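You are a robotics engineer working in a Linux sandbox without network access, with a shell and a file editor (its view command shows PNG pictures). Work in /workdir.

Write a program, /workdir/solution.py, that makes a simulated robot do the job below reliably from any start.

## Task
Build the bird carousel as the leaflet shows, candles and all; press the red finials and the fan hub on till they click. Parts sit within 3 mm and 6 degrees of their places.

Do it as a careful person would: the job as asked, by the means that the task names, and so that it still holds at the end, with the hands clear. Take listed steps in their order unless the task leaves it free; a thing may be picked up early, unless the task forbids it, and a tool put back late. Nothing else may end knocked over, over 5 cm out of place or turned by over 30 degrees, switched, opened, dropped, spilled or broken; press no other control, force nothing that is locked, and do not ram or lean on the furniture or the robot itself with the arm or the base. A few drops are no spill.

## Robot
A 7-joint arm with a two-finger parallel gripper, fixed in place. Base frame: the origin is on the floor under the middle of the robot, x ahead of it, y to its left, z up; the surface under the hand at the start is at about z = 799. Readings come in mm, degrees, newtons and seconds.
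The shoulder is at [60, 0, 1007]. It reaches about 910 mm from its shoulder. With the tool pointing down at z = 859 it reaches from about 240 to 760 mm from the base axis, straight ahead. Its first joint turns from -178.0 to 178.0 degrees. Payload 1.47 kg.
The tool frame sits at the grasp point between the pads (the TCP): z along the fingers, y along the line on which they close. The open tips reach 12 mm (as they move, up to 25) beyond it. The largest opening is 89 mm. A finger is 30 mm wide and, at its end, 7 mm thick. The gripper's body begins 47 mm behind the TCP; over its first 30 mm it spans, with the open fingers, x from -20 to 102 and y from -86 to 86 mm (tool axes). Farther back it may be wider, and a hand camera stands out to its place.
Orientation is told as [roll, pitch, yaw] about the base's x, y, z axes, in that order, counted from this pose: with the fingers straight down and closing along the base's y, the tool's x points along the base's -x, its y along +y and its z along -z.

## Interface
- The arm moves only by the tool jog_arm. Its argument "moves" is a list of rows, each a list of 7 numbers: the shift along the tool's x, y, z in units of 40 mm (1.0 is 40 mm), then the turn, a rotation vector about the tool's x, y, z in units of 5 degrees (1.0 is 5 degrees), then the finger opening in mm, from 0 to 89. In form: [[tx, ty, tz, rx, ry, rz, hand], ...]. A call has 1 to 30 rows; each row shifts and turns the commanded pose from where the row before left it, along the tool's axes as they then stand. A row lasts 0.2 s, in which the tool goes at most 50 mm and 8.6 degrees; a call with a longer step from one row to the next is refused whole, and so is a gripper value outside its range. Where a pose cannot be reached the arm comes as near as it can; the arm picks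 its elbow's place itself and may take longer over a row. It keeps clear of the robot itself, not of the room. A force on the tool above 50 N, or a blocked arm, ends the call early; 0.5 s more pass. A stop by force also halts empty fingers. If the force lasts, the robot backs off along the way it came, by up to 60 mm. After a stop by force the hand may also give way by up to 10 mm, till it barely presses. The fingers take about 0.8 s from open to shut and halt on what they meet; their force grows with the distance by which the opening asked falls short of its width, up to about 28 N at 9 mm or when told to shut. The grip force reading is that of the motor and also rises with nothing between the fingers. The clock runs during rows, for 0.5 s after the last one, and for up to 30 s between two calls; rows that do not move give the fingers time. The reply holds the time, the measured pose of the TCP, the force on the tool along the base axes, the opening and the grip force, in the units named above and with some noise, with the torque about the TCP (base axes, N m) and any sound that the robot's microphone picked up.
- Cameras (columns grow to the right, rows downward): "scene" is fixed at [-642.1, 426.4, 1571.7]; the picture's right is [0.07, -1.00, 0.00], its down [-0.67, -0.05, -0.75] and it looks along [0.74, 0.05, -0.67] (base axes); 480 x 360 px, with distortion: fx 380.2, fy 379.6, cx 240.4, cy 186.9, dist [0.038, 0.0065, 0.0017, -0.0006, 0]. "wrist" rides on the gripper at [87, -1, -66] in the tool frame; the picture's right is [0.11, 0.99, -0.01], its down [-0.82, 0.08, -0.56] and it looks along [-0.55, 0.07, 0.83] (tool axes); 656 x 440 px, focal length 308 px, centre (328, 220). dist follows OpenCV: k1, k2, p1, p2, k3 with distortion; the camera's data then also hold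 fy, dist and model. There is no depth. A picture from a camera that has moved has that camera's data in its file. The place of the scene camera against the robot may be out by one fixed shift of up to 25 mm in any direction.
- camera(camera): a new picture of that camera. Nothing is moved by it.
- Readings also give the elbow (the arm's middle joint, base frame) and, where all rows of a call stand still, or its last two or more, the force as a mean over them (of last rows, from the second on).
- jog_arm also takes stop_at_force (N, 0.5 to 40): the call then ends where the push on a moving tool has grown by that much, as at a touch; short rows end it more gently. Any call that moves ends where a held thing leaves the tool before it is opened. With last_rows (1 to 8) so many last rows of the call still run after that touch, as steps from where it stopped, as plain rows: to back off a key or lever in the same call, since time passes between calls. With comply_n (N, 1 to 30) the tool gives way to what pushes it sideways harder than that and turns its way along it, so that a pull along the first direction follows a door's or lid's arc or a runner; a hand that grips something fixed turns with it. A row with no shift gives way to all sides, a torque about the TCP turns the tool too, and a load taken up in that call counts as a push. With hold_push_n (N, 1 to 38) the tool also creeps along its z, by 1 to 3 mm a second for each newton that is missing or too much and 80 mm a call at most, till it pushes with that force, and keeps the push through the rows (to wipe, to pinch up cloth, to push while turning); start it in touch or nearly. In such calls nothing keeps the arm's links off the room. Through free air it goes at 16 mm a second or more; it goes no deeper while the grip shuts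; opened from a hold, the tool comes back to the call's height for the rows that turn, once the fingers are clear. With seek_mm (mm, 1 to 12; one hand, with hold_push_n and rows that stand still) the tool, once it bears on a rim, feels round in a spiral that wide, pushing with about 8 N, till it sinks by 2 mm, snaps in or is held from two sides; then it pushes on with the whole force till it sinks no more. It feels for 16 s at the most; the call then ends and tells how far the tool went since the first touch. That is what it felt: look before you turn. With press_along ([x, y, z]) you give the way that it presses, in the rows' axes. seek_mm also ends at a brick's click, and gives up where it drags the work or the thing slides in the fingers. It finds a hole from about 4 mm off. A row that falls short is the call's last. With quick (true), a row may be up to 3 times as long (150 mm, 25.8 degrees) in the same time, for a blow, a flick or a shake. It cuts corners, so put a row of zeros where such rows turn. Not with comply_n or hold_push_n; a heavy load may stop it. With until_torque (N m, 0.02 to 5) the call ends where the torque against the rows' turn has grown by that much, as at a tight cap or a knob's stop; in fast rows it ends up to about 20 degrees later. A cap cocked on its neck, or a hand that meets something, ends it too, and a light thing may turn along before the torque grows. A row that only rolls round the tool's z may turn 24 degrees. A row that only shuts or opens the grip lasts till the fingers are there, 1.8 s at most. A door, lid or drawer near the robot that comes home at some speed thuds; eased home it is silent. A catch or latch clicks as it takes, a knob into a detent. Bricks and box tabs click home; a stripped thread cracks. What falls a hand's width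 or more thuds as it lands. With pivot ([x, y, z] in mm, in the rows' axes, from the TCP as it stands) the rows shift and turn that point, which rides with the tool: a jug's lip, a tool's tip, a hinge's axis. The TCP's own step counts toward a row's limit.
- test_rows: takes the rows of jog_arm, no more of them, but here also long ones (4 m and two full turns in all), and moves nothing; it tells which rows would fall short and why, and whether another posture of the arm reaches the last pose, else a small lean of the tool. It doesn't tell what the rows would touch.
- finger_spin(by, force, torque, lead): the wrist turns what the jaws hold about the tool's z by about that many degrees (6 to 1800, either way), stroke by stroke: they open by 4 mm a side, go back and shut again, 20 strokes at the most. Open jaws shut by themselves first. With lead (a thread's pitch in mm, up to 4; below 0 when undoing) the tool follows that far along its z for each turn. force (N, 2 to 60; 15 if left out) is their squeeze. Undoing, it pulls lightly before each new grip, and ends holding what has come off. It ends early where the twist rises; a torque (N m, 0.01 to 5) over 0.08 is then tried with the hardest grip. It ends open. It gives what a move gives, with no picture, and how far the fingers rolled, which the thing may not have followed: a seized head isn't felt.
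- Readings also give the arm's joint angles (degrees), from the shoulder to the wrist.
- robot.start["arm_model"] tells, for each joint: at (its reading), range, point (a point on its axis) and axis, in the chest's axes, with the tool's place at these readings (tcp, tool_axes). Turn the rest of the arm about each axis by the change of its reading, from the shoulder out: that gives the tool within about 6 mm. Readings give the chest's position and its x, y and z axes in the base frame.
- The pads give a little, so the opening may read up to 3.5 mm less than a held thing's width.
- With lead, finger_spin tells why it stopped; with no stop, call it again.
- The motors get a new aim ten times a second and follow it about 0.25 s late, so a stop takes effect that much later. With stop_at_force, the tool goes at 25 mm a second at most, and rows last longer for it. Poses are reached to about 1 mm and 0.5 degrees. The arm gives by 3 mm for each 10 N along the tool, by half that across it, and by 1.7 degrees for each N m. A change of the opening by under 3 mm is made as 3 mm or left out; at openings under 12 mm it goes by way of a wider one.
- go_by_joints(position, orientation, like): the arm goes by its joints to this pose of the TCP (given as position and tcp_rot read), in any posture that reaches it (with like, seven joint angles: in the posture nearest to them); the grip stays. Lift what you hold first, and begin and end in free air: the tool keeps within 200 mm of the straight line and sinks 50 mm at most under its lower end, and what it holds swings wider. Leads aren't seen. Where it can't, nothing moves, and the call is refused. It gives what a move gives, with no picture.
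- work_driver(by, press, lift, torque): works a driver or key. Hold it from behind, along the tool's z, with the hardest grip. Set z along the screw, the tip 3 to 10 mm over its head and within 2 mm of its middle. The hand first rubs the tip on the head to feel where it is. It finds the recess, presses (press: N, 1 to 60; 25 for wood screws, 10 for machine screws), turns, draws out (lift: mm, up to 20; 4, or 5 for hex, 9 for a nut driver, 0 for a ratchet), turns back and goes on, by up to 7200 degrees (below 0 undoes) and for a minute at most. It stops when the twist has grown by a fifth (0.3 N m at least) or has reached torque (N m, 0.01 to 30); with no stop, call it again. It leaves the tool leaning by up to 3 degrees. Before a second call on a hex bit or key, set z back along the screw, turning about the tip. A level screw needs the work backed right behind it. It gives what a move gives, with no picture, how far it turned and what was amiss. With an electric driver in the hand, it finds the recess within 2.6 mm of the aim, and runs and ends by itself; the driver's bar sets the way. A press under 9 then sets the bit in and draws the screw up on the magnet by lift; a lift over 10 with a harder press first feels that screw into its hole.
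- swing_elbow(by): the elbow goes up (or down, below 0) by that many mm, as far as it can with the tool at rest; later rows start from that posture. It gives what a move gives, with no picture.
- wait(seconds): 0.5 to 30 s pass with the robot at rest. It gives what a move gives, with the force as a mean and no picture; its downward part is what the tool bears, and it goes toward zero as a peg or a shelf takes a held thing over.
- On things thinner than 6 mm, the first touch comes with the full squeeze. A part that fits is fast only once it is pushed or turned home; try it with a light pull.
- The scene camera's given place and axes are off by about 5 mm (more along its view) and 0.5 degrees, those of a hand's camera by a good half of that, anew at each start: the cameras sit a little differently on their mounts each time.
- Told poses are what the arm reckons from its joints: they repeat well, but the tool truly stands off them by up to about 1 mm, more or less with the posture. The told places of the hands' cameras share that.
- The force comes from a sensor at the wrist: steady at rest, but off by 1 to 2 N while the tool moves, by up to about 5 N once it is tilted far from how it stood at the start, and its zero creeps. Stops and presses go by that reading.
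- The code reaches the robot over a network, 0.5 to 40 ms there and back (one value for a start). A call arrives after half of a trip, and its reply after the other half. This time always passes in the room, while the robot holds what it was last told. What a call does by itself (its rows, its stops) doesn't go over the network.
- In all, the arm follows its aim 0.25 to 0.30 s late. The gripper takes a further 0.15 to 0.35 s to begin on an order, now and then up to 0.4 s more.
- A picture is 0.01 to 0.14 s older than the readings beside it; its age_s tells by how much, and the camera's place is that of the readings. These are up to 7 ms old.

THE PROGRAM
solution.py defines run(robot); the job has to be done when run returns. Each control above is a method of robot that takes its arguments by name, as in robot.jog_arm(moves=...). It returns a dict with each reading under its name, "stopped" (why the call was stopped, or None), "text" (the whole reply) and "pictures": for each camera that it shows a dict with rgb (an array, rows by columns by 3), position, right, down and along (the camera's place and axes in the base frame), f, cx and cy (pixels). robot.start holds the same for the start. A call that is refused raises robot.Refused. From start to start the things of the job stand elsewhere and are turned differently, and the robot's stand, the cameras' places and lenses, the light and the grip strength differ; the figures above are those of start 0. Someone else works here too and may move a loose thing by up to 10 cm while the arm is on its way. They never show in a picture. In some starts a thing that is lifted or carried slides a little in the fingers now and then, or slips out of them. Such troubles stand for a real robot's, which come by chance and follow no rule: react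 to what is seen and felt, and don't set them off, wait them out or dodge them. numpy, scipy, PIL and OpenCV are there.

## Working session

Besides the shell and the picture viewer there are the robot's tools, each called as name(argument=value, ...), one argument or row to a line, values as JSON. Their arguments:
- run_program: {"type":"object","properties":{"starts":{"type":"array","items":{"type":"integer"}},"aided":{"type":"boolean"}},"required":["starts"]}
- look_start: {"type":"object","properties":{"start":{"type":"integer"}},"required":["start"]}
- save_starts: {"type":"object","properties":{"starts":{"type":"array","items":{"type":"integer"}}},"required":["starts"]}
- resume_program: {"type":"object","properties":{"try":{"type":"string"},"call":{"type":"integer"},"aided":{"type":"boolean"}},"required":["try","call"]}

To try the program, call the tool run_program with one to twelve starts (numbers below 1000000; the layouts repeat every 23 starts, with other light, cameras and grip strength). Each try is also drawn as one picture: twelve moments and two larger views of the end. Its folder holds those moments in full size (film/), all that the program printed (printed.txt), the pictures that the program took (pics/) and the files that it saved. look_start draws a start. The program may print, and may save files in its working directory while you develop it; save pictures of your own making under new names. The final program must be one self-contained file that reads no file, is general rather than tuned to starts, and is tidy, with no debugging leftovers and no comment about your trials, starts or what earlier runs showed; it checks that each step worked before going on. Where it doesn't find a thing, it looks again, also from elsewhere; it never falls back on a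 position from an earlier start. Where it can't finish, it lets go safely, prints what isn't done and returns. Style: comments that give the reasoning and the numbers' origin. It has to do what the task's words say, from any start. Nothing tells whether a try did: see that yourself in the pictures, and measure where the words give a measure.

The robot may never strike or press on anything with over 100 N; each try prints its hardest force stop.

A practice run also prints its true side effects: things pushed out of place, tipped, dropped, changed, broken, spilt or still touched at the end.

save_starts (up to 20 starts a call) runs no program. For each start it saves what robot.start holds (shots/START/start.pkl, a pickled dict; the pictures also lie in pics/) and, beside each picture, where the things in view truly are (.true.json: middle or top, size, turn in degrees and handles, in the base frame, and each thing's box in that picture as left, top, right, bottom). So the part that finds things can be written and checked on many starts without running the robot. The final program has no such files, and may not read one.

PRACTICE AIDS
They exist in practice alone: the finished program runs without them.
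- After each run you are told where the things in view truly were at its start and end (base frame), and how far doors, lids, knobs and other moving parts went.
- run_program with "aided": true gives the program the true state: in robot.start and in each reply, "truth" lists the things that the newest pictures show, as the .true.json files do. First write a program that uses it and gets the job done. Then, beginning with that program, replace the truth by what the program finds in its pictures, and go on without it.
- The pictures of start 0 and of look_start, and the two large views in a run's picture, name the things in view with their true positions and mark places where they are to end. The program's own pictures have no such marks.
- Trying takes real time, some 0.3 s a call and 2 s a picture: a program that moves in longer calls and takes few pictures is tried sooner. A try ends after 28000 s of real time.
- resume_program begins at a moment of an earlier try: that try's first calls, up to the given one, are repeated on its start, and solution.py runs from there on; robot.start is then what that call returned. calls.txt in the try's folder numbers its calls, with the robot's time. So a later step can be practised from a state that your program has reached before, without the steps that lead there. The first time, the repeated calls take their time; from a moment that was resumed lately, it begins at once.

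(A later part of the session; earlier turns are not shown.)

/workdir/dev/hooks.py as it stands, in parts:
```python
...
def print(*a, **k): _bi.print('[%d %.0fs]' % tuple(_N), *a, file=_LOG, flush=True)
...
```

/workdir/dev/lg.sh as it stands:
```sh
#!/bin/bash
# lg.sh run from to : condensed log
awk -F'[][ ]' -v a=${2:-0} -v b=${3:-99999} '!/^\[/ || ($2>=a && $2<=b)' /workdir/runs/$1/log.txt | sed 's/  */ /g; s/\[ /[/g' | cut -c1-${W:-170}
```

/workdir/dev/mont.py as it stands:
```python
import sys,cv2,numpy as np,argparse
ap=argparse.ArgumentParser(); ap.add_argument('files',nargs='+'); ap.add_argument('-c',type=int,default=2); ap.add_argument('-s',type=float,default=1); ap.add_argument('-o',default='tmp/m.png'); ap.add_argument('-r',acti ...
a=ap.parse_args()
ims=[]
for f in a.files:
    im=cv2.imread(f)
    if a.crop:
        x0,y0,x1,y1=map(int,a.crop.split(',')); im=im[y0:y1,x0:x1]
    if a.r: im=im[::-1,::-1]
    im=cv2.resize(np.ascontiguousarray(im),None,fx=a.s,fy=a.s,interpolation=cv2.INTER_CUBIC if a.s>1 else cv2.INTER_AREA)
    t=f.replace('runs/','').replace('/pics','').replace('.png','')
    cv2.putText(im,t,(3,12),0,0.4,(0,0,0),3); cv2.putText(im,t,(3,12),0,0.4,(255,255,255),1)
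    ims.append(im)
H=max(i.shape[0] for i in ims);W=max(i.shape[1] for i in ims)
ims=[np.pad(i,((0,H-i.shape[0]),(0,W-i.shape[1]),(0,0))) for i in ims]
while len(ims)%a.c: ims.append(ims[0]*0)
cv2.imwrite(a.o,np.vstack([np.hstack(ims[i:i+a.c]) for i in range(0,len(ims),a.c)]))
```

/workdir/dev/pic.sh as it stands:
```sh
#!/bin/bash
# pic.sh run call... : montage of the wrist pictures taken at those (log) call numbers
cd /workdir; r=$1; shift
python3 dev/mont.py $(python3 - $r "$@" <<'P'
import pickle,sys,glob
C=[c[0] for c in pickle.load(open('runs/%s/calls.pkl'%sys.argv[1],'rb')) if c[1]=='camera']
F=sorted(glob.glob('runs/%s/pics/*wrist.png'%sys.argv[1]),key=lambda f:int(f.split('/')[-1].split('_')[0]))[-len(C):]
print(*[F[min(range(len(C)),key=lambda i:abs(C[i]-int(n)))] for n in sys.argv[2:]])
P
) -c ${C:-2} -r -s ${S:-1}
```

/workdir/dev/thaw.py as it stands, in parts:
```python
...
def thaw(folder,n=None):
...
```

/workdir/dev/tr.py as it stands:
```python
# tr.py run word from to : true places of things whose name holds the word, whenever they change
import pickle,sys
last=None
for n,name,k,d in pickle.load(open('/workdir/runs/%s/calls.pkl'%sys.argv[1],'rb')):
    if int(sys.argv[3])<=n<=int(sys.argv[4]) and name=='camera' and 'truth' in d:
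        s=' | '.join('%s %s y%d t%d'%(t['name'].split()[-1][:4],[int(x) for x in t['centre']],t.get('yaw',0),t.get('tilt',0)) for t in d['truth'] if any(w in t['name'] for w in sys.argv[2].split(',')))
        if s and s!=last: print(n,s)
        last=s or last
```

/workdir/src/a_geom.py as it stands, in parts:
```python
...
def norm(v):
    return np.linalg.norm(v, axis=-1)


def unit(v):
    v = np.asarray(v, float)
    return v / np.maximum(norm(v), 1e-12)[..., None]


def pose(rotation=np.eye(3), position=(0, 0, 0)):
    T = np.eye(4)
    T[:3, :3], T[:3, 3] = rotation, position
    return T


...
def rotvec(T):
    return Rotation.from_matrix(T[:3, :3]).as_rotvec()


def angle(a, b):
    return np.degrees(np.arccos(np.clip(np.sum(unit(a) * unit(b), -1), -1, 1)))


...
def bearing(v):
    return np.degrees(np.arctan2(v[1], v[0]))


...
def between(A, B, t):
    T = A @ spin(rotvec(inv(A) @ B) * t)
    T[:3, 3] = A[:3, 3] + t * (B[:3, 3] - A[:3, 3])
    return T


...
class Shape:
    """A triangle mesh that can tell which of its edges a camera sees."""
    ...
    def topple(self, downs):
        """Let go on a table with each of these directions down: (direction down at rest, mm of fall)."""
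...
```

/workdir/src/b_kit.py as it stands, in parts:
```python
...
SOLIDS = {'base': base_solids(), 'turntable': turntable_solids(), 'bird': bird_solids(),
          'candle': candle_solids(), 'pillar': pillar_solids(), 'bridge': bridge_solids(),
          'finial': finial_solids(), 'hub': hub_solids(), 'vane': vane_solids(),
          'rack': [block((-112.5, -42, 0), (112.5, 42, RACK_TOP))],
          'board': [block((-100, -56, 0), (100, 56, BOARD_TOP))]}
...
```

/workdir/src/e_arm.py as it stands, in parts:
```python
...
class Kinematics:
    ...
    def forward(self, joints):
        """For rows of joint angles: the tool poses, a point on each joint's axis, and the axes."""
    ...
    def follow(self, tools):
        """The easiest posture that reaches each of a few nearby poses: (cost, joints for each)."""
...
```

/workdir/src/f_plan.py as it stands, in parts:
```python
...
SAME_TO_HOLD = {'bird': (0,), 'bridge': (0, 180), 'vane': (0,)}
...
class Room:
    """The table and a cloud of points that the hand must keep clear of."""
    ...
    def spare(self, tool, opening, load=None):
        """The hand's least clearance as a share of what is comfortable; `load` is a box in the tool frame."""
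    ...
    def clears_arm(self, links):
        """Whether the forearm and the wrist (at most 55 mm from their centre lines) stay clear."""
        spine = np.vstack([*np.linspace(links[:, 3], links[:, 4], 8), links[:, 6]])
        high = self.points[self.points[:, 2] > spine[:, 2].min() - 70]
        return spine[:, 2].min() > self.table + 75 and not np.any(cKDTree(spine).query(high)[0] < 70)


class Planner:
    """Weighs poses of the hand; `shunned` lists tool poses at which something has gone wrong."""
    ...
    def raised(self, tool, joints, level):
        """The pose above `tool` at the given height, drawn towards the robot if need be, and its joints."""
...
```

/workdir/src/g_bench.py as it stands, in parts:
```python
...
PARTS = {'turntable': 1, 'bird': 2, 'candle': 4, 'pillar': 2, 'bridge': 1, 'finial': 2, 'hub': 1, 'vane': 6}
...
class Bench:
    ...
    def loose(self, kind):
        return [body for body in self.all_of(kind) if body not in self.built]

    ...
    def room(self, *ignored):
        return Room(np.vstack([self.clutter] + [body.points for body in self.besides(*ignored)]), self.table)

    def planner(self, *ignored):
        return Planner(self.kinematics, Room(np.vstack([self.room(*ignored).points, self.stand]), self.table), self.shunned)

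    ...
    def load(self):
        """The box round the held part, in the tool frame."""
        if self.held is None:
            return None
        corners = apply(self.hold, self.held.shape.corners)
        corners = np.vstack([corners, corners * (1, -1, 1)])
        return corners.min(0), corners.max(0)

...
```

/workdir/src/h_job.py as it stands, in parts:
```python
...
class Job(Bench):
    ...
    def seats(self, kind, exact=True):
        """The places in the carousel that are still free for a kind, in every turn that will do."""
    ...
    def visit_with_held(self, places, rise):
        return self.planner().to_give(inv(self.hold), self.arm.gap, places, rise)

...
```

```bash
cd /workdir && cat src/e_arm.py
```

```text
# ---------------------------------------------------------------------------------------------
# The arm
# ---------------------------------------------------------------------------------------------

FINGERS_DOWN = np.diag([-1.0, 1, -1])           # the tool's axes at roll, pitch and yaw 0


class Trouble(Exception):
    """A step did not work out; the caller looks again and decides how to go on."""


class Kinematics:
    """The arm's own model, for judging poses before going there."""

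    def __init__(self, start):
        model, chest = start['arm_model'], pose(np.transpose(start['chest axes']), start['chest position'])
        self.zero, self.limits = np.array(model['at']), np.transpose(model['range'])
        self.points, self.axes = apply(chest, model['point']), unit(model['axis'] @ chest[:3, :3].T)
        self.crosses = np.cross(np.eye(3), self.axes[:, None])
        self.tool = chest @ frame(model['tool_axes'][2], model['tool_axes'][0], model['tcp'])
        self.shoulder = self.points[0]

    def forward(self, joints):
        """For rows of joint angles: the tool poses, a point on each joint's axis, and the axes."""
        turned = np.radians(joints - self.zero)[..., None, None]
        chain = np.tile(np.eye(4), (len(joints), 7, 1, 1))
        chain[..., :3, :3] += np.sin(turned) * self.crosses + (1 - np.cos(turned)) * (self.crosses @ self.crosses)
        chain[..., :3, 3] = self.points - (chain[..., :3, :3] @ self.points[..., None])[..., 0]
        for j in range(1, 7):
            chain[:, j] = chain[:, j - 1] @ chain[:, j]
        points, axes = ((chain[..., :3, :3] @ v[..., None])[..., 0] for v in (self.points, self.axes))
        return chain[:, 6] @ self.tool, points + chain[..., :3, 3], axes

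    def solve(self, tools, seeds):
        """Joint angles for each tool pose, and whether they reach it. The third joint keeps its seed."""
        tools, joints = np.asarray(tools), np.zeros((len(tools), 7)) + seeds
        for _ in range(30):
            now, points, axes = self.forward(joints)
            # Lengths are scaled by 300 mm, about one link, to weigh as much as radians.
            error = np.c_[(tools - now)[:, :3, 3] / 300,
                          Rotation.from_matrix(tools[:, :3, :3] @ now[:, :3, :3].swapaxes(1, 2)).as_rotvec()]
            J = np.concatenate([np.cross(axes, now[:, None, :3, 3] - points) / 300, axes], 2)
            J[:, 2] = 0
            step = np.degrees(J @ np.linalg.solve(J.swapaxes(1, 2) @ J + 1e-3 * np.eye(6), error[..., None]))[..., 0]
            step *= 25 / np.maximum(np.abs(step).max(1, keepdims=True), 25)
            before, joints = joints, np.clip(joints + step, self.limits[0] + 6, self.limits[1] - 6)
            if np.abs(joints - before).max() < 0.05:
                break
        return joints, norm(error) < 0.004

    def strain(self, joints):
        """A cost for coming near a joint's limit, a straight elbow or a straight wrist."""
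        spare = np.minimum(joints - self.limits[0], self.limits[1] - joints)
        near = np.concatenate([spare / 25, joints[..., 3:4] / 40, np.abs(joints[..., 5:6]) / 20], -1)
        return 4 * np.sum(np.clip(1 - near, 0, 1) ** 2, -1) + np.clip(np.abs(joints[..., 4]) - 90, 0, 90) / 90

    def follow(self, tools):
        """The easiest posture that reaches each of a few nearby poses: (cost, joints for each)."""
        facing = bearing(apply(tools[0], -250 * Z) - self.shoulder)
        seeds = [(facing, 0, 0, 100, 0, 70, roll) for roll in (-115, 0, 115)]
        firsts, reached = self.solve([tools[0]] * 3, seeds)
        best = np.inf, None
        for first in np.unique(firsts[reached].round(), axis=0):
            joints, reached = self.solve(tools, first)
            if reached.all() and np.abs(joints - first).max() < 70 and self.strain(joints).max() < best[0]:
                best = self.strain(joints).max(), joints
        return best


class Arm:
    """The robot's controls, in terms of poses. `tool` is the measured pose, `aim` the commanded one."""

    def __init__(self, robot):
        self.robot, self.opening, self.clicks = robot, WIDE_OPEN, 0
        self.note(robot.start)
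        self.aim, self.mount, self.pictures = self.tool, np.eye(4), 0
        self.picture()

    def note(self, reply):
        rotation = Rotation.from_euler('xyz', reply['tcp_rot'], degrees=True).as_matrix() @ FINGERS_DOWN
        self.tool, self.joints = pose(rotation, reply['position']), np.array(reply['joint angles'])
        self.gap, self.force = reply['finger_gap'], np.array(reply['ft_force'])
        heard = str(reply.get('heard'))         # a push fit that comes off again pops
        self.clicks += heard.count('click') + heard.count('snap') - heard.count('pop')
        return reply['stopped']

    def picture(self):
        """A picture of the hand camera. Its told place on the tool is kept as a running mean."""
        picture = self.robot.camera(camera='wrist')['pictures']['wrist']
        self.pictures += 1
        self.mount = between(self.mount, inv(self.tool) @ told_camera(picture), 1 / self.pictures)
        return picture

    def jog(self, *path, step=15, rest=0, **options):
        """Move in straight lines through the poses, `step` mm a row. Returns why it stopped, if it did."""
        marks = [self.aim]
        for there in path:
            distance, degrees = apart(marks[-1], there)
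            count = 1 + int(max(distance / step, degrees / 6))
            marks += [between(marks[-1], there, k / count) for k in range(1, count + 1)]
        marks += marks[-1:] * rest
        steps = [inv(a) @ b for a, b in zip(marks, marks[1:])]
        rows = [np.r_[T[:3, 3] / 40, np.degrees(rotvec(T)) / 5, self.opening].tolist() for T in steps]
        for k in range(0, len(rows), 30):
            stopped = self.note(self.robot.jog_arm(moves=rows[k:k + 30], **options))
            if stopped:
                self.aim = self.tool
                return stopped
        # Under load the tool stays behind its aim; without a load that means the pose was out of reach.
        self.aim = marks[-1] if max(apart(self.tool, marks[-1])) < 2 + norm(self.force) else self.tool
        return None

    def move(self, *path, step=15):
        """Like jog, where nothing should be in the way; it ends at rest."""
        stopped = self.jog(*path, step=step, rest=1)
        if not stopped and max(apart(self.tool, path[-1])) > 2:
            self.aim = self.tool
            stopped = self.jog(path[-1], step=step, rest=1)
        if stopped or max(apart(self.tool, path[-1])) > 3:
            raise Trouble(stopped or 'the arm fell short of a pose')

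    def swing_to(self, way, joints):
        """Go by the joints to the last pose of `way`; a way that the robot refuses is gone in halves."""
        angles = Rotation.from_matrix(way[-1][:3, :3] @ FINGERS_DOWN).as_euler('xyz', degrees=True)
        try:
            stopped = self.note(self.robot.go_by_joints(position=way[-1][:3, 3].tolist(), orientation=angles.tolist(),
                                                        like=joints[-1].tolist())) or self.jog(rest=1)
        except self.robot.Refused:
            if len(way) < 6:
                return self.move(*way)
            half = len(way) // 2
            self.swing_to(way[:half], joints[:half])
            return self.swing_to(way[half:], joints[half:])
        self.aim = self.tool
        if stopped:
            raise Trouble(stopped)

    def line_up(self, tool, point):
        """Go to a pose so that `point` (in the tool frame) is within about 0.3 mm of its place.

        The arm's aim moves in steps of 1 mm and 0.5 degrees, coarser than a peg's play; a step of
        lean about the TCP makes up for the fraction of a millimetre.
        """
        self.move(tool, step=8)
        target = apply(tool, point)
        for _ in range(2):
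            if norm((target - apply(self.tool, point))[:2]) < 0.35:
                break
            options = []
            for a, b in itertools.product((-0.5, 0, 0.5), repeat=2):
                T = about(self.tool[:3, 3], turn(X, a) @ turn(Y, b)) @ self.tool
                miss = target - apply(T, point)
                options.append((norm((miss - miss.round())[:2]) + 0.15 * apart(T, tool)[1], shift(miss.round()) @ T))
            self.aim = self.tool        # so that the rows are those whole steps
            self.move(cheapest(options))

    def push(self, force, done):
        """Push straight down till done() or till the force is reached, then ease off. Returns done().

        The joints give like springs, which also swings the tool aside; each step takes that back.
        """
        start, idle = self.tool, self.force[2]

        def straight():
            return shift((self.tool - start)[2, 3] * Z) @ start

        for _ in range(10 + force // 2):
            if done() or self.force[2] - idle > force:
                break
            if self.jog(shift(-2 * Z) @ straight() @ inv(self.tool) @ self.aim):
                break
            print('push', (self.tool - start)[:3, 3], self.force, self.clicks)
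        self.jog(straight(), step=3)
        return done()

    def grip(self, opening):
        self.opening = float(np.clip(opening, 0, WIDE_OPEN))
        self.jog(rest=3)
```

```bash
cd /workdir && cat > dev/ev.sh <<'E'
#!/bin/bash
# ev.sh run [from to] : main events
awk -F'[][ ]' -v a=${2:-0} -v b=${3:-99999} '/^\[/ && ($2>=a && $2<=b) || /Error/' /workdir/runs/$1/log.txt | grep -E "TROUBLE|Traceback|Error|INSPECT|thud|pop|SLID|shove end${P:+|$P}" | sed 's/  */ /g; s/\[ /[/g' | cut -c1-${W:-130} | uniq
E
chmod +x dev/ev.sh; P='took vane|search vane' dev/ev.sh 031_start9; echo; P='took vane|search vane' dev/ev.sh 031_start7 | awk '{print substr($0,1,90)}'; echo; dev/ev.sh 031_start3; echo; dev/ev.sh 031_start5
```

```text
[63 71s] search vane r600 8.5s ['0.80 [273. 266. 813.] t36', '0.80 [249. 508. 828.] t1', '0.79 [118. 442. 813.] t39', '0.72 [117. 
[174 323s] held bird m 0.72 gap 16.4 foot [-1.23 -1.18 0.63] r [0.42 -2.8 -5.7 ] SLID
[559 944s] search vane r30 1.4s ['0.76 [212. 688. 810.] t10']
[568 981s] took vane gap 5.9 width 5.5 off [0.12 -0.07 0.1 ]
[595 1023s] search vane r60 2.2s ['0.78 [618. -16. 817.] t79']
[607 1037s] search vane r30 2.2s ['0.78 [617. -16. 817.] t79']
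[615 1052s] took vane gap 13.3 width 12.2 off [-0.22 -0.31 -0.41]
[651 1098s] search vane r30 2.0s ['0.83 [273. 266. 813.] t37']
[659 1116s] took vane gap 9.9 width 14.8 off [0.52 1.46 -2.35]
[661 1118s] held vane m 0.53 gap 9.9 foot [-1.69 11.74 3.01] r [-36.06 -5.14 -1.67] SLID
[692 1157s] search vane r30 1.8s ['0.76 [118. 442. 813.] t38']
[709 1181s] took vane gap 9.9 width 9.6 off [-0.03 -0.21 -1.1 ]
[711 1183s] TROUBLE there is no clear way for the arm

[55 65s] search vane r600 8.2s ['0.87 [90. 317. 813.] t39', '0.86 [192. 402. 827.] t2', '0
[154 269s] TROUBLE a bird did not stay in its place
[179 310s] held bird m 0.48 gap 14.8 foot [5.32 1.18 8.95] r [-9.85 -2.3 -12.92] SLID
[204 377s] held bird m 0.67 gap 15.6 foot [1.08 1.39 -2.66] r [-7.44 7. -3.43] SLID
[589 939s] search vane r30 1.8s ['0.82 [90. 317. 813.] t37']
[597 959s] took vane gap 9.2 width 14.0 off [-1.22 -0.87 -3.14]
[599 961s] held vane m 0.68 gap 9.2 foot [-2.18 11.11 0.41] r [-36.9 -3.55 -1.01] SLID
[631 1002s] search vane r30 2.6s ['0.85 [273. 459. 813.] t37']
[640 1022s] took vane gap 9.6 width 9.0 off [0.32 0.32 0.16]
[676 1065s] search vane r30 1.9s ['0.80 [273. 460. 813.] t36']
[685 1086s] took vane gap 9.6 width 9.0 off [-0.14 0.37 0.21]
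[721 1128s] search vane r30 1.9s ['0.85 [273. 460. 813.] t39']
[730 1145s] took vane gap 9.2 width 9.0 off [0.25 0.13 0.51]
[765 1187s] search vane r30 2.1s ['0.83 [273. 459. 813.] t36']
[774 1204s] took vane gap 9.6 width 9.0 off [0.33 0.19 0.68]
[800 1269s] search vane r60 2.6s ['0.83 [639. -89. 817.] t78']
[812 1285s] search vane r30 1.9s ['0.84 [639. -89. 817.] t78']
[823 1303s] took vane gap 12.0 width 13.9 off [2.4 -0.19 -1. ]
[825 1305s] held vane m 0.52 gap 12.0 foot [3.48 -1.28 -3.99] r [11.04 -0.04 18.7 ] SLID
[849 1366s] search vane r60 1.2s ['0.23 [693. -70. 815.] t81']
[849 1366s] TROUBLE a vane is not where it was
[878 1396s] search vane r600 6.4s ['0.32 [-225. 416. 812.] t171', '0.30 [-37. 536. 834.] t
[890 1415s] search vane r120 1.5s ['0.19 [613. -63. 824.] t85']
[890 1415s] search vane r600 14.9s ['0.32 [-225. 416. 812.] t171', '0.31 [-38. 536. 815.] 
[905 1452s] search vane r40 0.8s []
[915 1466s] search vane r40 3.4s ['0.37 [-2. 517. 820.] t81']
[925 1479s] search vane r40 3.3s ['0.34 [-7. 518. 818.] t13']
[925 1479s] TROUBLE a vane was not found
[953 1512s] search vane r600 6.8s ['0.28 [-228. 373. 825.] t3', '0.26 [-188. 386. 822.] t8
[965 1532s] search vane r120 1.4s ['0.18 [613. -64. 822.] t84']
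[965 1532s] search vane r600 14.8s ['0.33 [-33. 533. 834.] t1', '0.31 [-33. 533. 822.] t18
[977 1567s] search vane r40 3.5s ['0.35 [-23. 534. 820.] t81']
[987 1580s] search vane r40 2.8s ['0.36 [-5. 517. 811.] t81']
[999 1596s] search vane r40 0.8s []
[999 1596s] TROUBLE a vane was not found
[1026 1625s] search vane r600 6.1s ['0.32 [-38. 535. 814.] t165', '0.29 [-36. 536. 833.] t
[1038 1642s] search vane r120 1.3s ['0.19 [613. -64. 824.] t84']
[1038 1642s] search vane r600 13.4s ['0.34 [-223. 417. 812.] t174', '0.33 [-6. 509. 833.] 
[1053 1675s] search vane r40 1.6s ['0.12 [-265. 420. 833.] t93']
[1068 1696s] search vane r40 4.4s ['0.31 [-9. 507. 814.] t88']
[1083 1716s] search vane r40 4.5s ['0.31 [-36. 546. 836.] t83']
[1083 1716s] TROUBLE a vane was not found
[1110 1749s] search vane r600 6.2s ['0.26 [-237. 318. 825.] t2', '0.26 [-199. 407. 824.] t
[1122 1767s] search vane r120 1.3s ['0.18 [612. -64. 821.] t84']
[1122 1767s] search vane r600 13.3s ['0.32 [-16. 533. 836.] t89', '0.31 [-45. 539. 830.] t
[1134 1801s] search vane r40 3.2s ['0.38 [-12. 513. 823.] t87']
[1144 1814s] search vane r40 3.1s ['0.33 [-22. 529. 817.] t7']
[1154 1827s] search vane r40 3.2s ['0.33 [-13. 566. 833.] t90']
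[1154 1827s] TROUBLE a vane was not found
[1185 1863s] search vane r600 6.1s ['0.33 [-221. 417. 814.] t174', '0.31 [-41. 533. 820.] 
[1197 1883s] search vane r120 1.2s ['0.20 [613. -64. 823.] t84']
[1197 1883s] search vane r600 13.0s ['0.33 [-221. 417. 814.] t174', '0.31 [-7. 513. 833.] 
[1213 1917s] search vane r40 1.5s ['0.12 [-265. 418. 829.] t164']
[1228 1940s] search vane r40 4.3s ['0.31 [-29. 535. 821.] t3']
[1243 1959s] search vane r40 4.3s ['0.34 [-6. 519. 826.] t15']
[1243 1959s] TROUBLE a vane was not found
[1270 1991s] search vane r600 6.0s ['0.28 [-208. 351. 825.] t6', '0.28 [-224. 381. 830.] t
[1282 2008s] search vane r120 1.2s ['0.18 [612. -64. 820.] t85']
[1282 2008s] search vane r600 12.9s ['0.32 [-11. 512. 831.] t93', '0.29 [-7. 506. 815.] t9
[1299 2046s] search vane r40 4.2s ['0.32 [-8. 507. 816.] t87']
[1314 2064s] search vane r40 3.8s ['0.32 [-11. 510. 818.] t93']
[1324 2078s] search vane r40 2.8s ['0.31 [-21. 533. 825.] t82']
[1324 2078s] TROUBLE a vane was not found
[1354 2113s] search vane r600 5.9s ['0.28 [-196. 406. 828.] t12', '0.27 [-42. 534. 820.] t
[1366 2132s] search vane r120 1.2s ['0.18 [612. -64. 819.] t84']
[1366 2132s] search vane r600 12.6s ['0.34 [-11. 512. 830.] t92', '0.29 [-55. 555. 827.] t
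[1383 2170s] search vane r40 4.0s ['0.32 [-10. 509. 818.] t90']
[1387 2177s] search vane r40 1.8s ['0.33 [-21. 532. 819.] t81']
[1402 2193s] search vane r40 4.0s ['0.32 [-20. 533. 833.] t82']
[1402 2193s] TROUBLE a vane was not found
[1431 2227s] search vane r600 5.7s ['0.27 [-40. 532. 822.] t89', '0.27 [-44. 540. 814.] t1
[1443 2245s] search vane r120 1.1s ['0.19 [612. -64. 823.] t84']
[1443 2245s] search vane r600 12.1s ['0.39 [702. 618. 819.] t86', '0.37 [704. 621. 831.] t
[1443 2245s] search vane r40 4.3s ['0.38 [701. 617. 818.] t80']
[1443 2245s] search vane r40 4.1s ['0.37 [701. 617. 818.] t80']
[1460 2288s] search vane r40 4.1s ['0.33 [-10. 509. 817.] t89']
[1460 2288s] TROUBLE a vane was not found
[1487 2320s] search vane r600 5.7s ['0.33 [-33. 533. 835.] t3', '0.30 [-36. 533. 816.] t16
[1499 2336s] search vane r120 1.1s ['0.20 [612. -64. 821.] t85']
[1499 2336s] search vane r600 12.3s ['0.33 [-10. 512. 832.] t86', '0.33 [-33. 533. 835.] t
[1516 2374s] search vane r40 4.1s ['0.34 [-9. 508. 819.] t89']
[1526 2388s] search vane r40 3.0s ['0.36 [-25. 531. 814.] t4']
[1541 2405s] search vane r40 4.2s ['0.31 [-23. 527. 827.] t3']
[1541 2405s] TROUBLE a vane was not found
[1568 2437s] search vane r600 5.7s ['0.28 [-229. 414. 814.] t166', '0.26 [-200. 407. 823.]
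[1580 2455s] search vane r120 1.1s ['0.18 [612. -64. 822.] t85']
[1580 2455s] search vane r600 12.3s ['0.34 [-11. 513. 831.] t92', '0.33 [-8. 507. 815.] t8
[1597 2491s] search vane r40 4.0s ['0.32 [-9. 508. 818.] t89']
[1612 2509s] search vane r40 3.9s ['0.35 [-20. 533. 830.] t82']
[1622 2523s] search vane r40 2.9s ['0.35 [-24. 530. 815.] t5']
[1622 2523s] TROUBLE a vane was not found
[1652 2557s] search vane r600 5.4s ['0.29 [-230. 414. 815.] t166', '0.29 [-187. 386. 820.]

[79 119s] TROUBLE stopped in row 6: the held thing left the tool; the commanded pose is now the measured one
[186 247s] TROUBLE a turntable was not found
[653 993s] held vane m 0.49 gap 10.6 foot [-0.58 12.19 2.16] r [-29.81 -1.35 -17.63] SLID
[848 1277s] INSPECT []

[348 602s] TROUBLE stopped in row 6: the held thing left the tool; the commanded pose is now the measured one
[934 1632s] TROUBLE stopped in row 5: the held thing left the tool; the commanded pose is now the measured one
[1133 1979s] held vane m 0.64 gap 10.8 foot [-2.31 11.77 1.94] r [-34.53 -4.99 -1.53] SLID
[1140 1990s] held vane m 0.70 gap 10.8 foot [1.33 0.41 -1.47] r [-0.98 2. -0.08] SLID
[1174 2040s] held vane m 0.69 gap 10.8 foot [1.48 0.05 -0.32] r [0.23 2.88 0.21] SLID
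[1201 2077s] INSPECT []
```

```bash
cd /workdir
cat dev/common.py | head -20; ls runs/031_start9/snap* | tail -30 | tr '\n' ' ' | sed 's/runs.031_start9.//g'; dev/lg.sh 031_start9 692 715 | uniq | head -24 | cut -c1-190; dev/lg.sh 031_start7 755 800 | cut -c1-200
```

```text
import os
os.environ.setdefault('OMP_NUM_THREADS','1'); os.environ.setdefault('OPENBLAS_NUM_THREADS','1')
import sys,json,pickle,glob,time
for _f in sorted(glob.glob('/workdir/src/*.py')): exec(compile(open(_f).read(),_f,'exec'))
np.set_printoptions(suppress=True,precision=2,linewidth=160)
R0=np.diag([-1.,1,-1])
def toolpose(r): return pose(Rotation.from_euler('xyz',r['tcp_rot'],degrees=True).as_matrix()@R0,r['position'])
def grid(ims,cols,out):
    H=max(i.shape[0] for i in ims);W=max(i.shape[1] for i in ims)
    ims=[np.dstack([i]*3) if i.ndim==2 else i for i in ims]
    ims=[np.pad(np.clip(i,0,255).astype(np.uint8),((0,H-i.shape[0]),(0,W-i.shape[1]),(0,0))) for i in ims]
    while len(ims)%cols: ims.append(ims[0]*0)
    cv2.imwrite(out,np.vstack([np.hstack(ims[i:i+cols]) for i in range(0,len(ims),cols)]))
def bgr(lab): return np.clip(cv2.cvtColor(lab.astype(np.float32),cv2.COLOR_Lab2BGR)*255,0,255).astype(np.uint8)
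def label(im,t,at=(3,14)):
    cv2.putText(im,t,at,0,0.45,(0,0,0),3); cv2.putText(im,t,at,0,0.45,(255,255,255),1); return im
def overlay(view,bodies,others=(),size=400,text='',pad=12):
    U=[view.project(apply(b.pose,view.contour(b,[o for o in others if o is not b])[0])) for b in bodies]
    uv=np.vstack(U)
    if len(uv)<2: uv=np.array([[0,0],[656,440.]])
snap120.pkl snap133.pkl snap157.pkl snap195.pkl snap207.pkl snap229.pkl snap260.pkl snap286.pkl snap310.pkl snap333.pkl snap362.pkl snap388.pkl snap413.pkl snap443.pkl snap457.pkl snap486.pkl snap518.pkl snap549.pkl snap570.pkl snap595.pkl snap63.pkl snap639.pkl snap680.pkl snap711.pkl snap715.pkl snap89.pkl snap99.pkl [692 1157s] search vane r30 1.8s ['0.76 [118. 442. 813.] t38']
[692 1157s] PLAN 0.5s seat grasp [10.33 0. 29.44] z[0. 0. -1.] yaw 180.0 w 9.6 costs 0.7 4.0 0.3 lean 38 0 open 5 [100. 8. 0. 134. -48. 55. -157.] [52. 13. 0. 94. 0. 73. 
[693 1157s] REFUSED go_by_joints it found no way there; nothing moved
[696 1164s] REFUSED go_by_joints it found no way there; nothing moved
[699 1168s] REFUSED go_by_joints it found no way there; nothing moved
[700 1168s] REFUSED go_by_joints it found no way there; nothing moved
[702 1170s] REFUSED go_by_joints it found no way there; nothing moved
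[707 1176s] refit vane m 0.69 d [-0.38 -0.78 0.83] r [-0.37 0.85 -0.28] -> [129.48 407.49 819.93] z[-0.6 -0.01 0.8 ] yaw 107.2
[707 1176s] confirm vane m 0.69 d [-0.04 0.02 -0.09] r [-0.13 -0.09 0.11] -> [129.5 407.55 819.94] z[-0.6 -0.01 0.8 ] yaw 107.3
[709 1181s] took vane gap 9.9 width 9.6 off [-0.03 -0.21 -1.1 ]
[711 1183s] held vane m 0.62 gap 9.9 foot [-0.25 0.25 0.02] r [-0.94 -0.05 0.08] 
[711 1183s] TROUBLE there is no clear way for the arm
[711 1183s] Looking again: there is no clear way for the arm.
[711 1183s] SNAP
[711 1183s] TROUBLE there is no clear way for the arm
[711 1183s] Looking again: there is no clear way for the arm.
[711 1183s] SNAP
[711 1183s] TROUBLE there is no clear way for the arm
[711 1183s] Looking again: there is no clear way for the arm.
[711 1183s] SNAP
[711 1183s] TROUBLE there is no clear way for the arm
[711 1183s] Looking again: there is no clear way for the arm.
[711 1183s] SNAP
[711 1183s] TROUBLE there is no clear way for the arm
[765 1187s] search vane r30 2.1s ['0.83 [273. 459. 813.] t36']
[765 1187s] PLAN none 1.1s
[765 1187s] PLAN none 0.7s
[765 1187s] PLAN 0.8s seat grasp [14.44 0. 28.85] z[0. 0. -1.] yaw 180.0 w 9.0 costs 0.5 2.3 3.7 lean 2 0 open 18 [74. 4. 0. 133. 1. 45. -58.] [40. -13. 0. 125. 0. 68. -7
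[772 1199s] refit vane m 0.89 d [0.07 -0.34 -0.09] r [1.18 -1.4 -0.35] -> [169.4 427.47 825.23] z[-0. -0. 1.] yaw -49.8
[772 1199s] confirm vane m 0.87 d [0.01 -0.03 0.02] r [0.01 -0.03 -0.04] -> [169.43 427.46 825.23] z[-0. -0. 1.] yaw -49.8
[774 1204s] took vane gap 9.6 width 9.0 off [0.33 0.19 0.68]
[776 1206s] held vane m 0.67 gap 9.6 foot [-0.04 -0.27 0. ] r [1.28 -0.04 0.14] 
[776 1206s] SNAP
[800 1269s] search vane r60 2.6s ['0.83 [639. -89. 817.] t78']
[800 1269s] SNAP
```

```bash
cd /workdir && cat > tmp/a.py <<'E'
exec(open('/workdir/dev/thaw.py').read())
b=thaw('031_start9',711); arm=b.arm
print(arm.tool[:3,3],arm.joints, 'table',b.table)
v=b.visit_with_held(b.seats('vane'),48); print(v.joints[2])
P=Planner(b.kinematics,b.room(),[]); load=b.load(); op=max(arm.opening,arm.gap)
high=Room(P.room.points+25*Z,b.table+25)
start=(arm.tool,arm.joints); end=(v.stops[2],v.joints[2])
for level in b.table+np.arange(100,501,80):
    (first,a),(last,c)=P.raised(*start,level),P.raised(*end,level)
    J=np.linspace(a,c,30); tools,links,_=b.kinematics.forward(J)
    ramps=[between(*r,t) for r in ((start[0],first),(end[0],last)) for t in (0.3,.5,.75)]
    print(round(level-b.table),first[:3,3],a.round(),min(high.spare(t,op,load) for t in tools),P.room.clears_arm(links),np.array([P.room.spare(t,op) for t in ramps]))
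cl=b.clutter; print(cl[:,2].max()-b.table)
b=thaw('031_start7',776); arm=b.arm
print('hold',b.hold[:3,3],np.degrees(rotvec(b.hold)), arm.gap)
for p in b.seats('vane'):
    t=p.pose@inv(b.hold); R=b.planner().room
    print(bearing(p.pose[:3,0]), angle(p.pose[:3,2],Z), R.spare(t,arm.gap+4),R.spare(t,9+4), b.kinematics.follow([t])[0])
E
python3 tmp/a.py
```

```text
[108.3 416.2 887.4] [  44.     3.7   56.9  132.5  -45.6   62.8 -161.6] table 806.6313744964099
[  52.14   13.05    0.     85.45   -0.75   82.   -153.6 ]
100 [108.3  416.2  906.63] [  44.   -0.   57.  132.  -42.   63. -166.] -1.2621754010518391 True [5.23 5.43 5.67 6.95 6.95 6.95]
180 [108.3 416.2 887.4] [  44.    4.   57.  132.  -46.   63. -162.] -1.4733484813145228 True [4.94 4.94 4.94 6.95 6.95 6.95]
260 [108.3 416.2 887.4] [  44.    4.   57.  132.  -46.   63. -162.] -1.2059715588887532 True [4.94 4.94 4.94 7.06 7.14 7.23]
340 [108.3 416.2 887.4] [  44.    4.   57.  132.  -46.   63. -162.] -1.2399993737538655 True [ 4.94  4.94  4.94 17.12 17.82 18.69]
420 [108.3 416.2 887.4] [  44.    4.   57.  132.  -46.   63. -162.] -0.6855719884236654 True [ 4.94  4.94  4.94 18.08 19.42 21.09]
500 [108.3 416.2 887.4] [  44.    4.   57.  132.  -46.   63. -162.] -0.24953800379927316 True [ 4.94  4.94  4.94 19.04 21.02 23.49]
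275.0000000000001
hold [14.07  0.01 28.17] [ -0.23 179.95   2.02] 9.6
-70.04987704298634 0.03096397354704196 0.1608360835484096 0.23000226702008927 0.0
49.950123671903505 0.03096397354704196 0.06007875714983259 0.1182997567313058 inf
```

```bash
cd /workdir && sed -n 1,150p src/d_find.py; sed -n '/def topple/,/^def /p' src/a_geom.py; grep -n "def set_down" -A8 src/*.py | cut -d- -f3-
```

```text
# ---------------------------------------------------------------------------------------------
# Finding things
# ---------------------------------------------------------------------------------------------

RECOGNISED = 0.42       # real parts match on 45 to 90 % of their contour, look-alikes on under 40 %
# Wide bounds on lightness, hue and saturation (Lab). Colours shift with the light and the camera,
# and the table may share them, so they only rule places out; the edges decide.
PALE = ((45, 48, 0.08), (101, 115, 0.54))
DARK = ((8, 5, 0.2), (58, 90, 1.1))
RED = ((15, 0, 0.58), (68, 52, 2))
BLUE = ((20, -120, 0.2), (80, -55, 1))
COLOURS = {'base': DARK, 'turntable': PALE, 'bird': BLUE, 'candle': RED, 'pillar': DARK, 'bridge': PALE,
           'finial': RED, 'hub': DARK, 'vane': PALE}


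def coloured(lab, bounds):
    light, a, b = np.moveaxis(lab, -1, 0)
    tone = np.stack([light, bearing((a, b)), np.hypot(a, b) / (light + 16)], -1)
    return np.all((tone > bounds[0]) & (tone < bounds[1]), -1)


def peaks(score, spacing, count):
    """(u, v) of the highest spots of a map, the highest first."""
    score = np.float32(score)
    for _ in range(count):
        _, best, _, (u, v) = cv2.minMaxLoc(score)
        if best > 0.2:
            yield u, v
            cv2.circle(score, (u, v), spacing, 0, -1)


def nearest_views(views, point, count):
    showing = [view for view in views if view.inside(view.project(point))]
    return sorted(showing, key=lambda view: norm(view.eye - point) + 200 * (not view.shows(point)))[:count]


def find_base(views, middle, radius):
    """A first guess at the base's pose and the kit's scale."""
    chart = Chart(views, middle + PLATE_TOP * Z, radius)
    dark = cv2.blur(np.float32(coloured(chart.lab, DARK)), (55, 55))
    discs = {scale: chart.scan(Body('base', Shape(SOLIDS['base'][:1], scale), shift(middle))) * dark
             for scale in np.arange(0.88, 1.14, 0.03)}
    guesses = []
    for u, v in peaks(np.max(list(discs.values()), 0), 30, 3):
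        scale = max(discs, key=lambda k: discs[k][v, u])
        shape, place = Shape(SOLIDS['base'], scale), chart.places(u, v) - PLATE_TOP * Z
        near, offsets = nearest_views(views, place, 4), lattice(4, 2, range(-21, 22, 3))
        for yaw in range(0, 180, 4):
            scores = sweep(Body('base', shape, shift(place) @ turn(Z, yaw)), near, offsets)
            guesses.append((scores.max(), shift(place + offsets[scores.argmax()]) @ turn(Z, yaw), scale))
    return max(guesses, key=lambda guess: guess[0])[1:]


# How each kind comes to rest: (turn from upright, height of its lowest point over the table, the
# turn about the vertical after which it looks the same again, or 0 if it is round).
UPRIGHT, LYING = np.eye(4), turn(Y, 90)
USUAL_RESTS = {
    'base': [(UPRIGHT, 0, 180)], 'turntable': [(UPRIGHT, 2, 0), (turn(Y, 22), 0, 360)],
    'pillar': [(UPRIGHT, 5, 0)], 'candle': [(UPRIGHT, 4, 0)], 'bird': [(UPRIGHT, 0, 360)],
    'bridge': [(UPRIGHT, 0, 180)], 'hub': [(UPRIGHT, 0, 60)], 'finial': [(LYING, 0, 360), (UPRIGHT, 0, 0)],
    'vane': [(UPRIGHT, BOARD_TOP - VANE_PEG, 360)] + [
        (turn(Y, pitch) @ turn(X, roll), 0, 360) for roll, pitch in ((-35, 12), (-80, -8), (90, -10), (131, 0), (168, 0))]}
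FALLEN_RESTS = {
    'turntable': [(turn(Y, 107), 0, 360)], 'pillar': [(LYING, 0, 360)], 'candle': [(LYING, 0, 360)],
    'bird': [(turn(X, 90), 0, 360), (turn(X, -90), 0, 360)], 'bridge': [(turn(X, 90), 0, 180)],
    'hub': [(turn(X, 180), 0, 0), (LYING, 0, 360)]}


def all_rests(kind):
    """The usual rests, and the ways a dropped part may lie on the table, a board or the base."""
    fallen = [rest for rest in USUAL_RESTS[kind] + FALLEN_RESTS.get(kind, []) if rest[1] == 0]
    return USUAL_RESTS[kind] + FALLEN_RESTS.get(kind, []) + [(tilt, PLATE_TOP, period) for tilt, _, period in fallen]


def set_down(shape, T, place):
    """The pose T, moved so that the shape's middle is over `place` and its lowest point level with it."""
    T = pose(T[:3, :3], -T[:3, :3] @ shape.middle)
    return shift(place - Z * apply(T, shape.corners)[:, 2].min()) @ T


def colour_share(body, views, others):
    """How much of the body's visible surface has a colour that its kind may have."""
    points, normals = body.shape.skin(np.sqrt(body.shape.areas.sum() / 150))
    points, normals = apply(body.pose, points), normals @ body.pose[:3, :3].T
    fitting = [np.zeros(2)]
    for view in views:
        seen = points[(angle(view.eye - points, normals) < 60) & view.shows(points)]
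        for other in others:
            seen = seen[~other.hides(view.eye, seen)]
        fitting.append(coloured(view.lab[view.cells(view.project(seen))], COLOURS[body.kind]))
    return np.concatenate(fitting).mean()


def peg_side(vane, views, others):
    """But for its peg a vane looks the same turned over. Returns its pose with the peg where one shows."""
    stem, peg, blade = SOLIDS['vane']
    scale = vane.shape.scale
    others, peg = others + [Body('vane', Shape([stem, blade], scale), vane.pose)], Shape([peg], scale)
    over = vane.pose @ about(STEM * scale, turn(X, 180))
    here, there = (fit(Body('vane', peg, T), views, others, (0.7, 0.7, 0.7, 2, 2, 2), reaches=(3, 2, 1))[1]
                   for T in (vane.pose, over))
    return over if there > max(here, RECOGNISED) else vane.pose


def overlap(a, b):
    """Whether two bodies claim the same room."""
    if norm(a.middle - b.middle) > a.shape.radius + b.shape.radius:
        return False
    return np.mean(cKDTree(b.points).query(a.points, distance_upper_bound=5)[0] < 5) > 0.4


class Atlas:
    """Charts of a round patch of the table at any height, made as they are needed."""

    def __init__(self, views, middle, radius):
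        self.views, self.middle, self.radius, self.charts = views, middle, radius, {}

    def at(self, z):
        level = 6 * round((z - self.middle[2]) / 6)
        if level not in self.charts:
            self.charts[level] = Chart(self.views, self.middle + level * Z, self.radius + 130)
        return self.charts[level]


def search(kind, shape, rests, count, atlas, others):
    """The `count` likeliest (score, body) of a kind that rest on the atlas's patch, apart from `others`.

    Every rest and turn is tried at every spot of a chart; the best spots are then tried in the
    pictures themselves, and the best of those are fitted.
    """
    middle, flat = atlas.middle, atlas.at(atlas.middle[2])
    patch = norm(flat.places(*np.indices(flat.size)) - middle) < atlas.radius
    guesses, maps = [], []
    for tilt, lift, period in rests:
        body = Body(kind, shape, set_down(shape, tilt, middle + lift * Z))
        chart = atlas.at(np.median(apply(body.pose, flat.contour(body, creases=False)[0])[:, 2]))
        width = min(shape.high[:2] - shape.low[:2]) / 3
        colour = chart.agreement(COLOURS[kind], width) * patch
        if shape.high[2] * tilt[2, 2] > 8 * width:      # a rod on end shows little from above
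            colour *= atlas.at(body.middle[2]).agreement(COLOURS[kind], width)
        for yaw in np.linspace(0, period, 1 + int(np.radians(period) * max(shape.radius, 25) / 7), endpoint=False):
            guesses.append(body.moved(about(middle, turn(Z, yaw)) @ body.pose))
            maps.append(np.uint8(chart.scan(guesses[-1]) * colour * 255))
    maps, spots, offsets = np.array(maps), [], lattice(5, 1.6)
    for u, v in peaks(maps.max(0) / 255, 4 + int(min(shape.radius, 30) / 5), 12 + 3 * count):
        place = flat.places(u, v)
        views, trials = nearest_views(atlas.views, place, 4), []
        for k in np.argsort(255 - maps[:, v, u])[:3 * len(rests)]:
    def topple(self, downs):
        """Let go on a table with each of these directions down: (direction down at rest, mm of fall)."""
        volumes = self.areas * self.offsets
        centroid = volumes @ self.corners[self.faces].sum(1) / 4 / volumes.sum()
        corners = self.corners[ConvexHull(self.corners).vertices] - centroid
        heights = np.max(downs @ corners.T, 1)
        for _ in range(1500):
            # It tips a little about its lowest corner, whichever that is by now.
            lowest = corners[np.argmax(downs @ corners.T, 1)]
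            downs = unit(downs - 0.03 / self.radius * (lowest - np.sum(lowest * downs, 1, keepdims=True) * downs))
        return downs, heights - np.max(downs @ corners.T, 1)

    def hides(self, eye, points, slack=0.7):
        """Which points lie behind the shape as seen from `eye` (all in the shape's frame)."""
        hidden = np.zeros(len(points), bool)
        rays = unit(points - eye)
        near = np.flatnonzero(norm(np.cross(self.middle - eye, rays)) < self.radius)
        if len(near):
            height = self.normals @ eye - self.offsets
            front = np.flatnonzero(height > 0)
            a, b, c = self.corners[self.faces[front].T] - eye
            r = rays[near]
            i, j = np.nonzero((r @ np.cross(a, b).T <= 0) & (r @ np.cross(b, c).T <= 0)
                              & (r @ np.cross(c, a).T <= 0))
            i, j = near[i], front[j]
            depth = height[j] / np.maximum(-np.sum(rays[i] * self.normals[j], 1), 1e-9)
            hidden[i[depth < norm(points[i] - eye) - slack]] = True
        return hidden

    def outline(self, eye, spacing, creases=True):
        """Points on the edges seen from `eye`: (edge, share along it, point, outward, on the rim)."""
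        front = (self.normals @ eye > self.offsets)[self.sides]
        rim = front[:, 0] != front[:, 1]
        seen = np.flatnonzero(rim | (self.sharp & front[:, 0] & creases))
        a, b = self.corners[self.edges[seen].T]
        across = np.cross(b - a, unit(a - eye))
        length = norm(across)
        total = np.cumsum(length)
        marks = np.arange(spacing / 2, total[-1] if len(seen) else 0, spacing)
        k = np.searchsorted(total, marks)
        share = 1 - (total[k] - marks) / length[k]
        points = a[k] + share[:, None] * (b - a)[k]
        outward = unit(across[k])
        outward[np.sum(outward * self.normals[self.sides[seen[k]]].sum(1), 1) < 0] *= -1
        # A hair outside the edge, so that its own faces do not count as hiding it.
        keep = ~self.hides(eye, points + 0.05 * outward)
        return seen[k][keep], share[keep], points[keep], outward[keep], rim[seen[k]][keep]
src/d_find.py:77:def set_down(shape, T, place):
    """The pose T, moved so that the shape's middle is over `place` and its lowest point level with it."""
    T = pose(T[:3, :3], -T[:3, :3] @ shape.middle)
    return shift(place - Z * apply(T, shape.corners)[:, 2].min()) @ T


def colour_share(body, views, others):
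    """How much of the body's visible surface has a colour that its kind may have."""
    points, normals = body.shape.skin(np.sqrt(body.shape.areas.sum() / 150))
```

```bash
cd /workdir && sed -n 150,180p src/d_find.py; cat > tmp/a.py <<'E'
exec(open('/workdir/dev/thaw.py').read())
rng=np.random.default_rng(0); D=unit(rng.normal(size=(1500,3)))
for kind in PARTS:
    s=Shape(SOLIDS[kind],1); e,f=s.topple(D)
    if kind not in SAME_TO_HOLD: e=np.c_[norm(e[:,:2]),0*e[:,0],e[:,2]]
    r=np.argmax(angle(e[:,None],e)<8,1)
    print(kind,[(e[k].round(2).tolist(),int((r==k).sum())) for k in np.unique(r)])
b=thaw('031_start6',233)
for x in b.loose('bird'): print(x.pose[2], b.table)
b=thaw('031_start12',521)
for x in b.loose('bird'): print(x.pose[2], b.table)
E
python3 tmp/a.py; python3 dev/tr.py 031_start7 vane 820 850 | cut -c1-200| tail -3; S=0.8 dev/pic.sh 031_start6 232 264 268 296
```

```text
        for k in np.argsort(255 - maps[:, v, u])[:3 * len(rests)]:
            body = guesses[k].moved(shift(place - middle) @ guesses[k].pose)
            scores = sweep(body, views, offsets)
            trials.append((scores.max(), body.moved(shift(offsets[scores.argmax()]) @ body.pose)))
            if trials[0][0] < 0.35:
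                break
        spots.append((sorted(trials, key=lambda trial: -trial[0])[:len(rests)], views))
    fitted, found = [], []
    for trials, views in sorted(spots, key=lambda spot: -spot[0][0][0])[:2 * count + 3]:
        for _, body in trials:
            lean = 10 if kind == 'vane' else 1          # a vane may lean on its board
            T, match = fit(body, views, others, (5, 5, lean, lean, lean, 15), reaches=(4, 3, 2, 1.5, 1))
            fitted.append((match * np.sqrt(colour_share(body.moved(T), views, others)), body.moved(T)))
    for score, body in sorted(fitted, key=lambda pair: -pair[0]):
        if not any(overlap(body, other) for other in others + [other for _, other in found]):
            found.append((score, body))
    return found[:count]


def find_table_edge(views, inland, outside):
    """A frame on the table's edge between two places, with its x pointing onto the table."""
    best = (0, None)
    distances, along = np.arange(90, norm(inland - outside), 2.0), np.arange(-450, 451, 20)
    for yaw in bearing(inland - outside) + np.arange(-30, 30.1, 0.5):
        T = shift(inland) @ turn(Z, yaw)
        lines = apply(T, along[:, None] * Y - distances[:, None, None] * X)
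        hits, count = 0, 20
        for view in views:
            cells = view.cells(view.project(lines))
            direction = round(bearing(view.back[:3, :3] @ T[:3, 0]) / 22.5) % 8
            hits += np.sum(view.ridges[direction][cells] * view.clear[cells], 1)
turntable [([0.96, 0.0, 0.26], 971), ([0.38, 0.0, -0.93], 526), ([0.0, 0.0, -1.0], 3)]
bird [([-0.1, -1.0, 0.01], 449), ([0.24, 0.97, -0.01], 243), ([-0.87, -0.18, -0.46], 33), ([0.24, -0.97, -0.03], 249), ([-0.1, 1.0, 0.0], 435), ([-0.88, 0.18, -0.45], 35), ([0.01, -0.0, -1.0], 56)]
candle [([1.0, 0.0, -0.01], 1488), ([0.01, 0.0, -1.0], 11), ([0.0, -0.0, 1.0], 1)]
pillar [([1.0, 0.0, 0.01], 1499), ([0.0, 0.0, -1.0], 1)]
bridge [([-0.03, 0.0, 1.0], 531), ([0.03, 0.0, -1.0], 526), ([-0.03, -1.0, -0.0], 214), ([-0.03, 1.0, 0.0], 220), ([-1.0, -0.0, 0.0], 6), ([1.0, 0.0, -0.0], 3)]
finial [([0.84, 0.0, 0.55], 352), ([1.0, 0.0, 0.03], 949), ([0.01, 0.0, -1.0], 199)]
hub [([0.02, 0.0, 1.0], 503), ([0.03, 0.0, -1.0], 479), ([1.0, -0.0, 0.01], 518)]
vane [([0.02, -0.24, 0.97], 371), ([0.01, -0.74, 0.67], 212), ([0.21, 0.58, -0.79], 305), ([-0.18, -0.98, 0.01], 240), ([-1.0, 0.0, -0.0], 23), ([-0.17, 0.97, -0.17], 332), ([0.11, 0.78, -0.61], 17)]
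[  0.2   -0.98   0.01 807.18] 799.2921852654202
821 vane [328, 255, 972] y-130 t3 | vane [343, 339, 972] y110 t3 | vane [409, 284, 972] y-10 t3 | vane [639, -89, 817] y155 t79 | vane [273, 460, 813] y53 t37
825 vane [328, 255, 972] y-130 t3 | vane [343, 339, 972] y110 t3 | vane [409, 284, 972] y-10 t3 | vane [636, -88, 863] y156 t98 | vane [273, 460, 813] y53 t37
841 vane [328, 255, 972] y-130 t3 | vane [343, 339, 972] y110 t3 | vane [409, 284, 972] y-10 t3 | vane [635, -81, 846] y-5 t90 | vane [273, 460, 813] y53 t37Traceback (most recent call last):
  File "/workdir/tmp/a.py", line 10, in <module>
    b=thaw('031_start12',521)
  File "<string>", line 7, in thaw
FileNotFoundError: [Errno 2] No such file or directory: '/workdir/runs/031_start12/snap521.pkl'
```

```bash
cd /workdir && tail -3 dev/mont.py; cat dev/ims.py | head -20
```

```text
ims=[np.pad(i,((0,H-i.shape[0]),(0,W-i.shape[1]),(0,0))) for i in ims]
while len(ims)%a.c: ims.append(ims[0]*0)
cv2.imwrite(a.o,np.vstack([np.hstack(ims[i:i+a.c]) for i in range(0,len(ims),a.c)]))
exec(open('/workdir/dev/common.py').read())
# ims.py rundir from to [kind] [cols]
L=pickle.load(open(sys.argv[1]+'/ims.pkl','rb')); a,b=int(sys.argv[2]),int(sys.argv[3]); k=sys.argv[4] if len(sys.argv)>4 else ''
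I=[cv2.imdecode(j,1) for n,kind,j in L if a<=n<=b and (not k or kind in k)]
grid(I,min(len(I),6),'/workdir/tmp/m.png')
```

```bash
cd /workdir && grep -n "add_argument" dev/mont.py | head -3
```

```text
2:ap=argparse.ArgumentParser(); ap.add_argument('files',nargs='+'); ap.add_argument('-c',type=int,default=2); ap.add_argument('-s',type=float,default=1); ap.add_argument('-o',default='tmp/m.png'); ap.add_argument('-r',action='store_true'); ap.add_argument('--crop',default=None)
```

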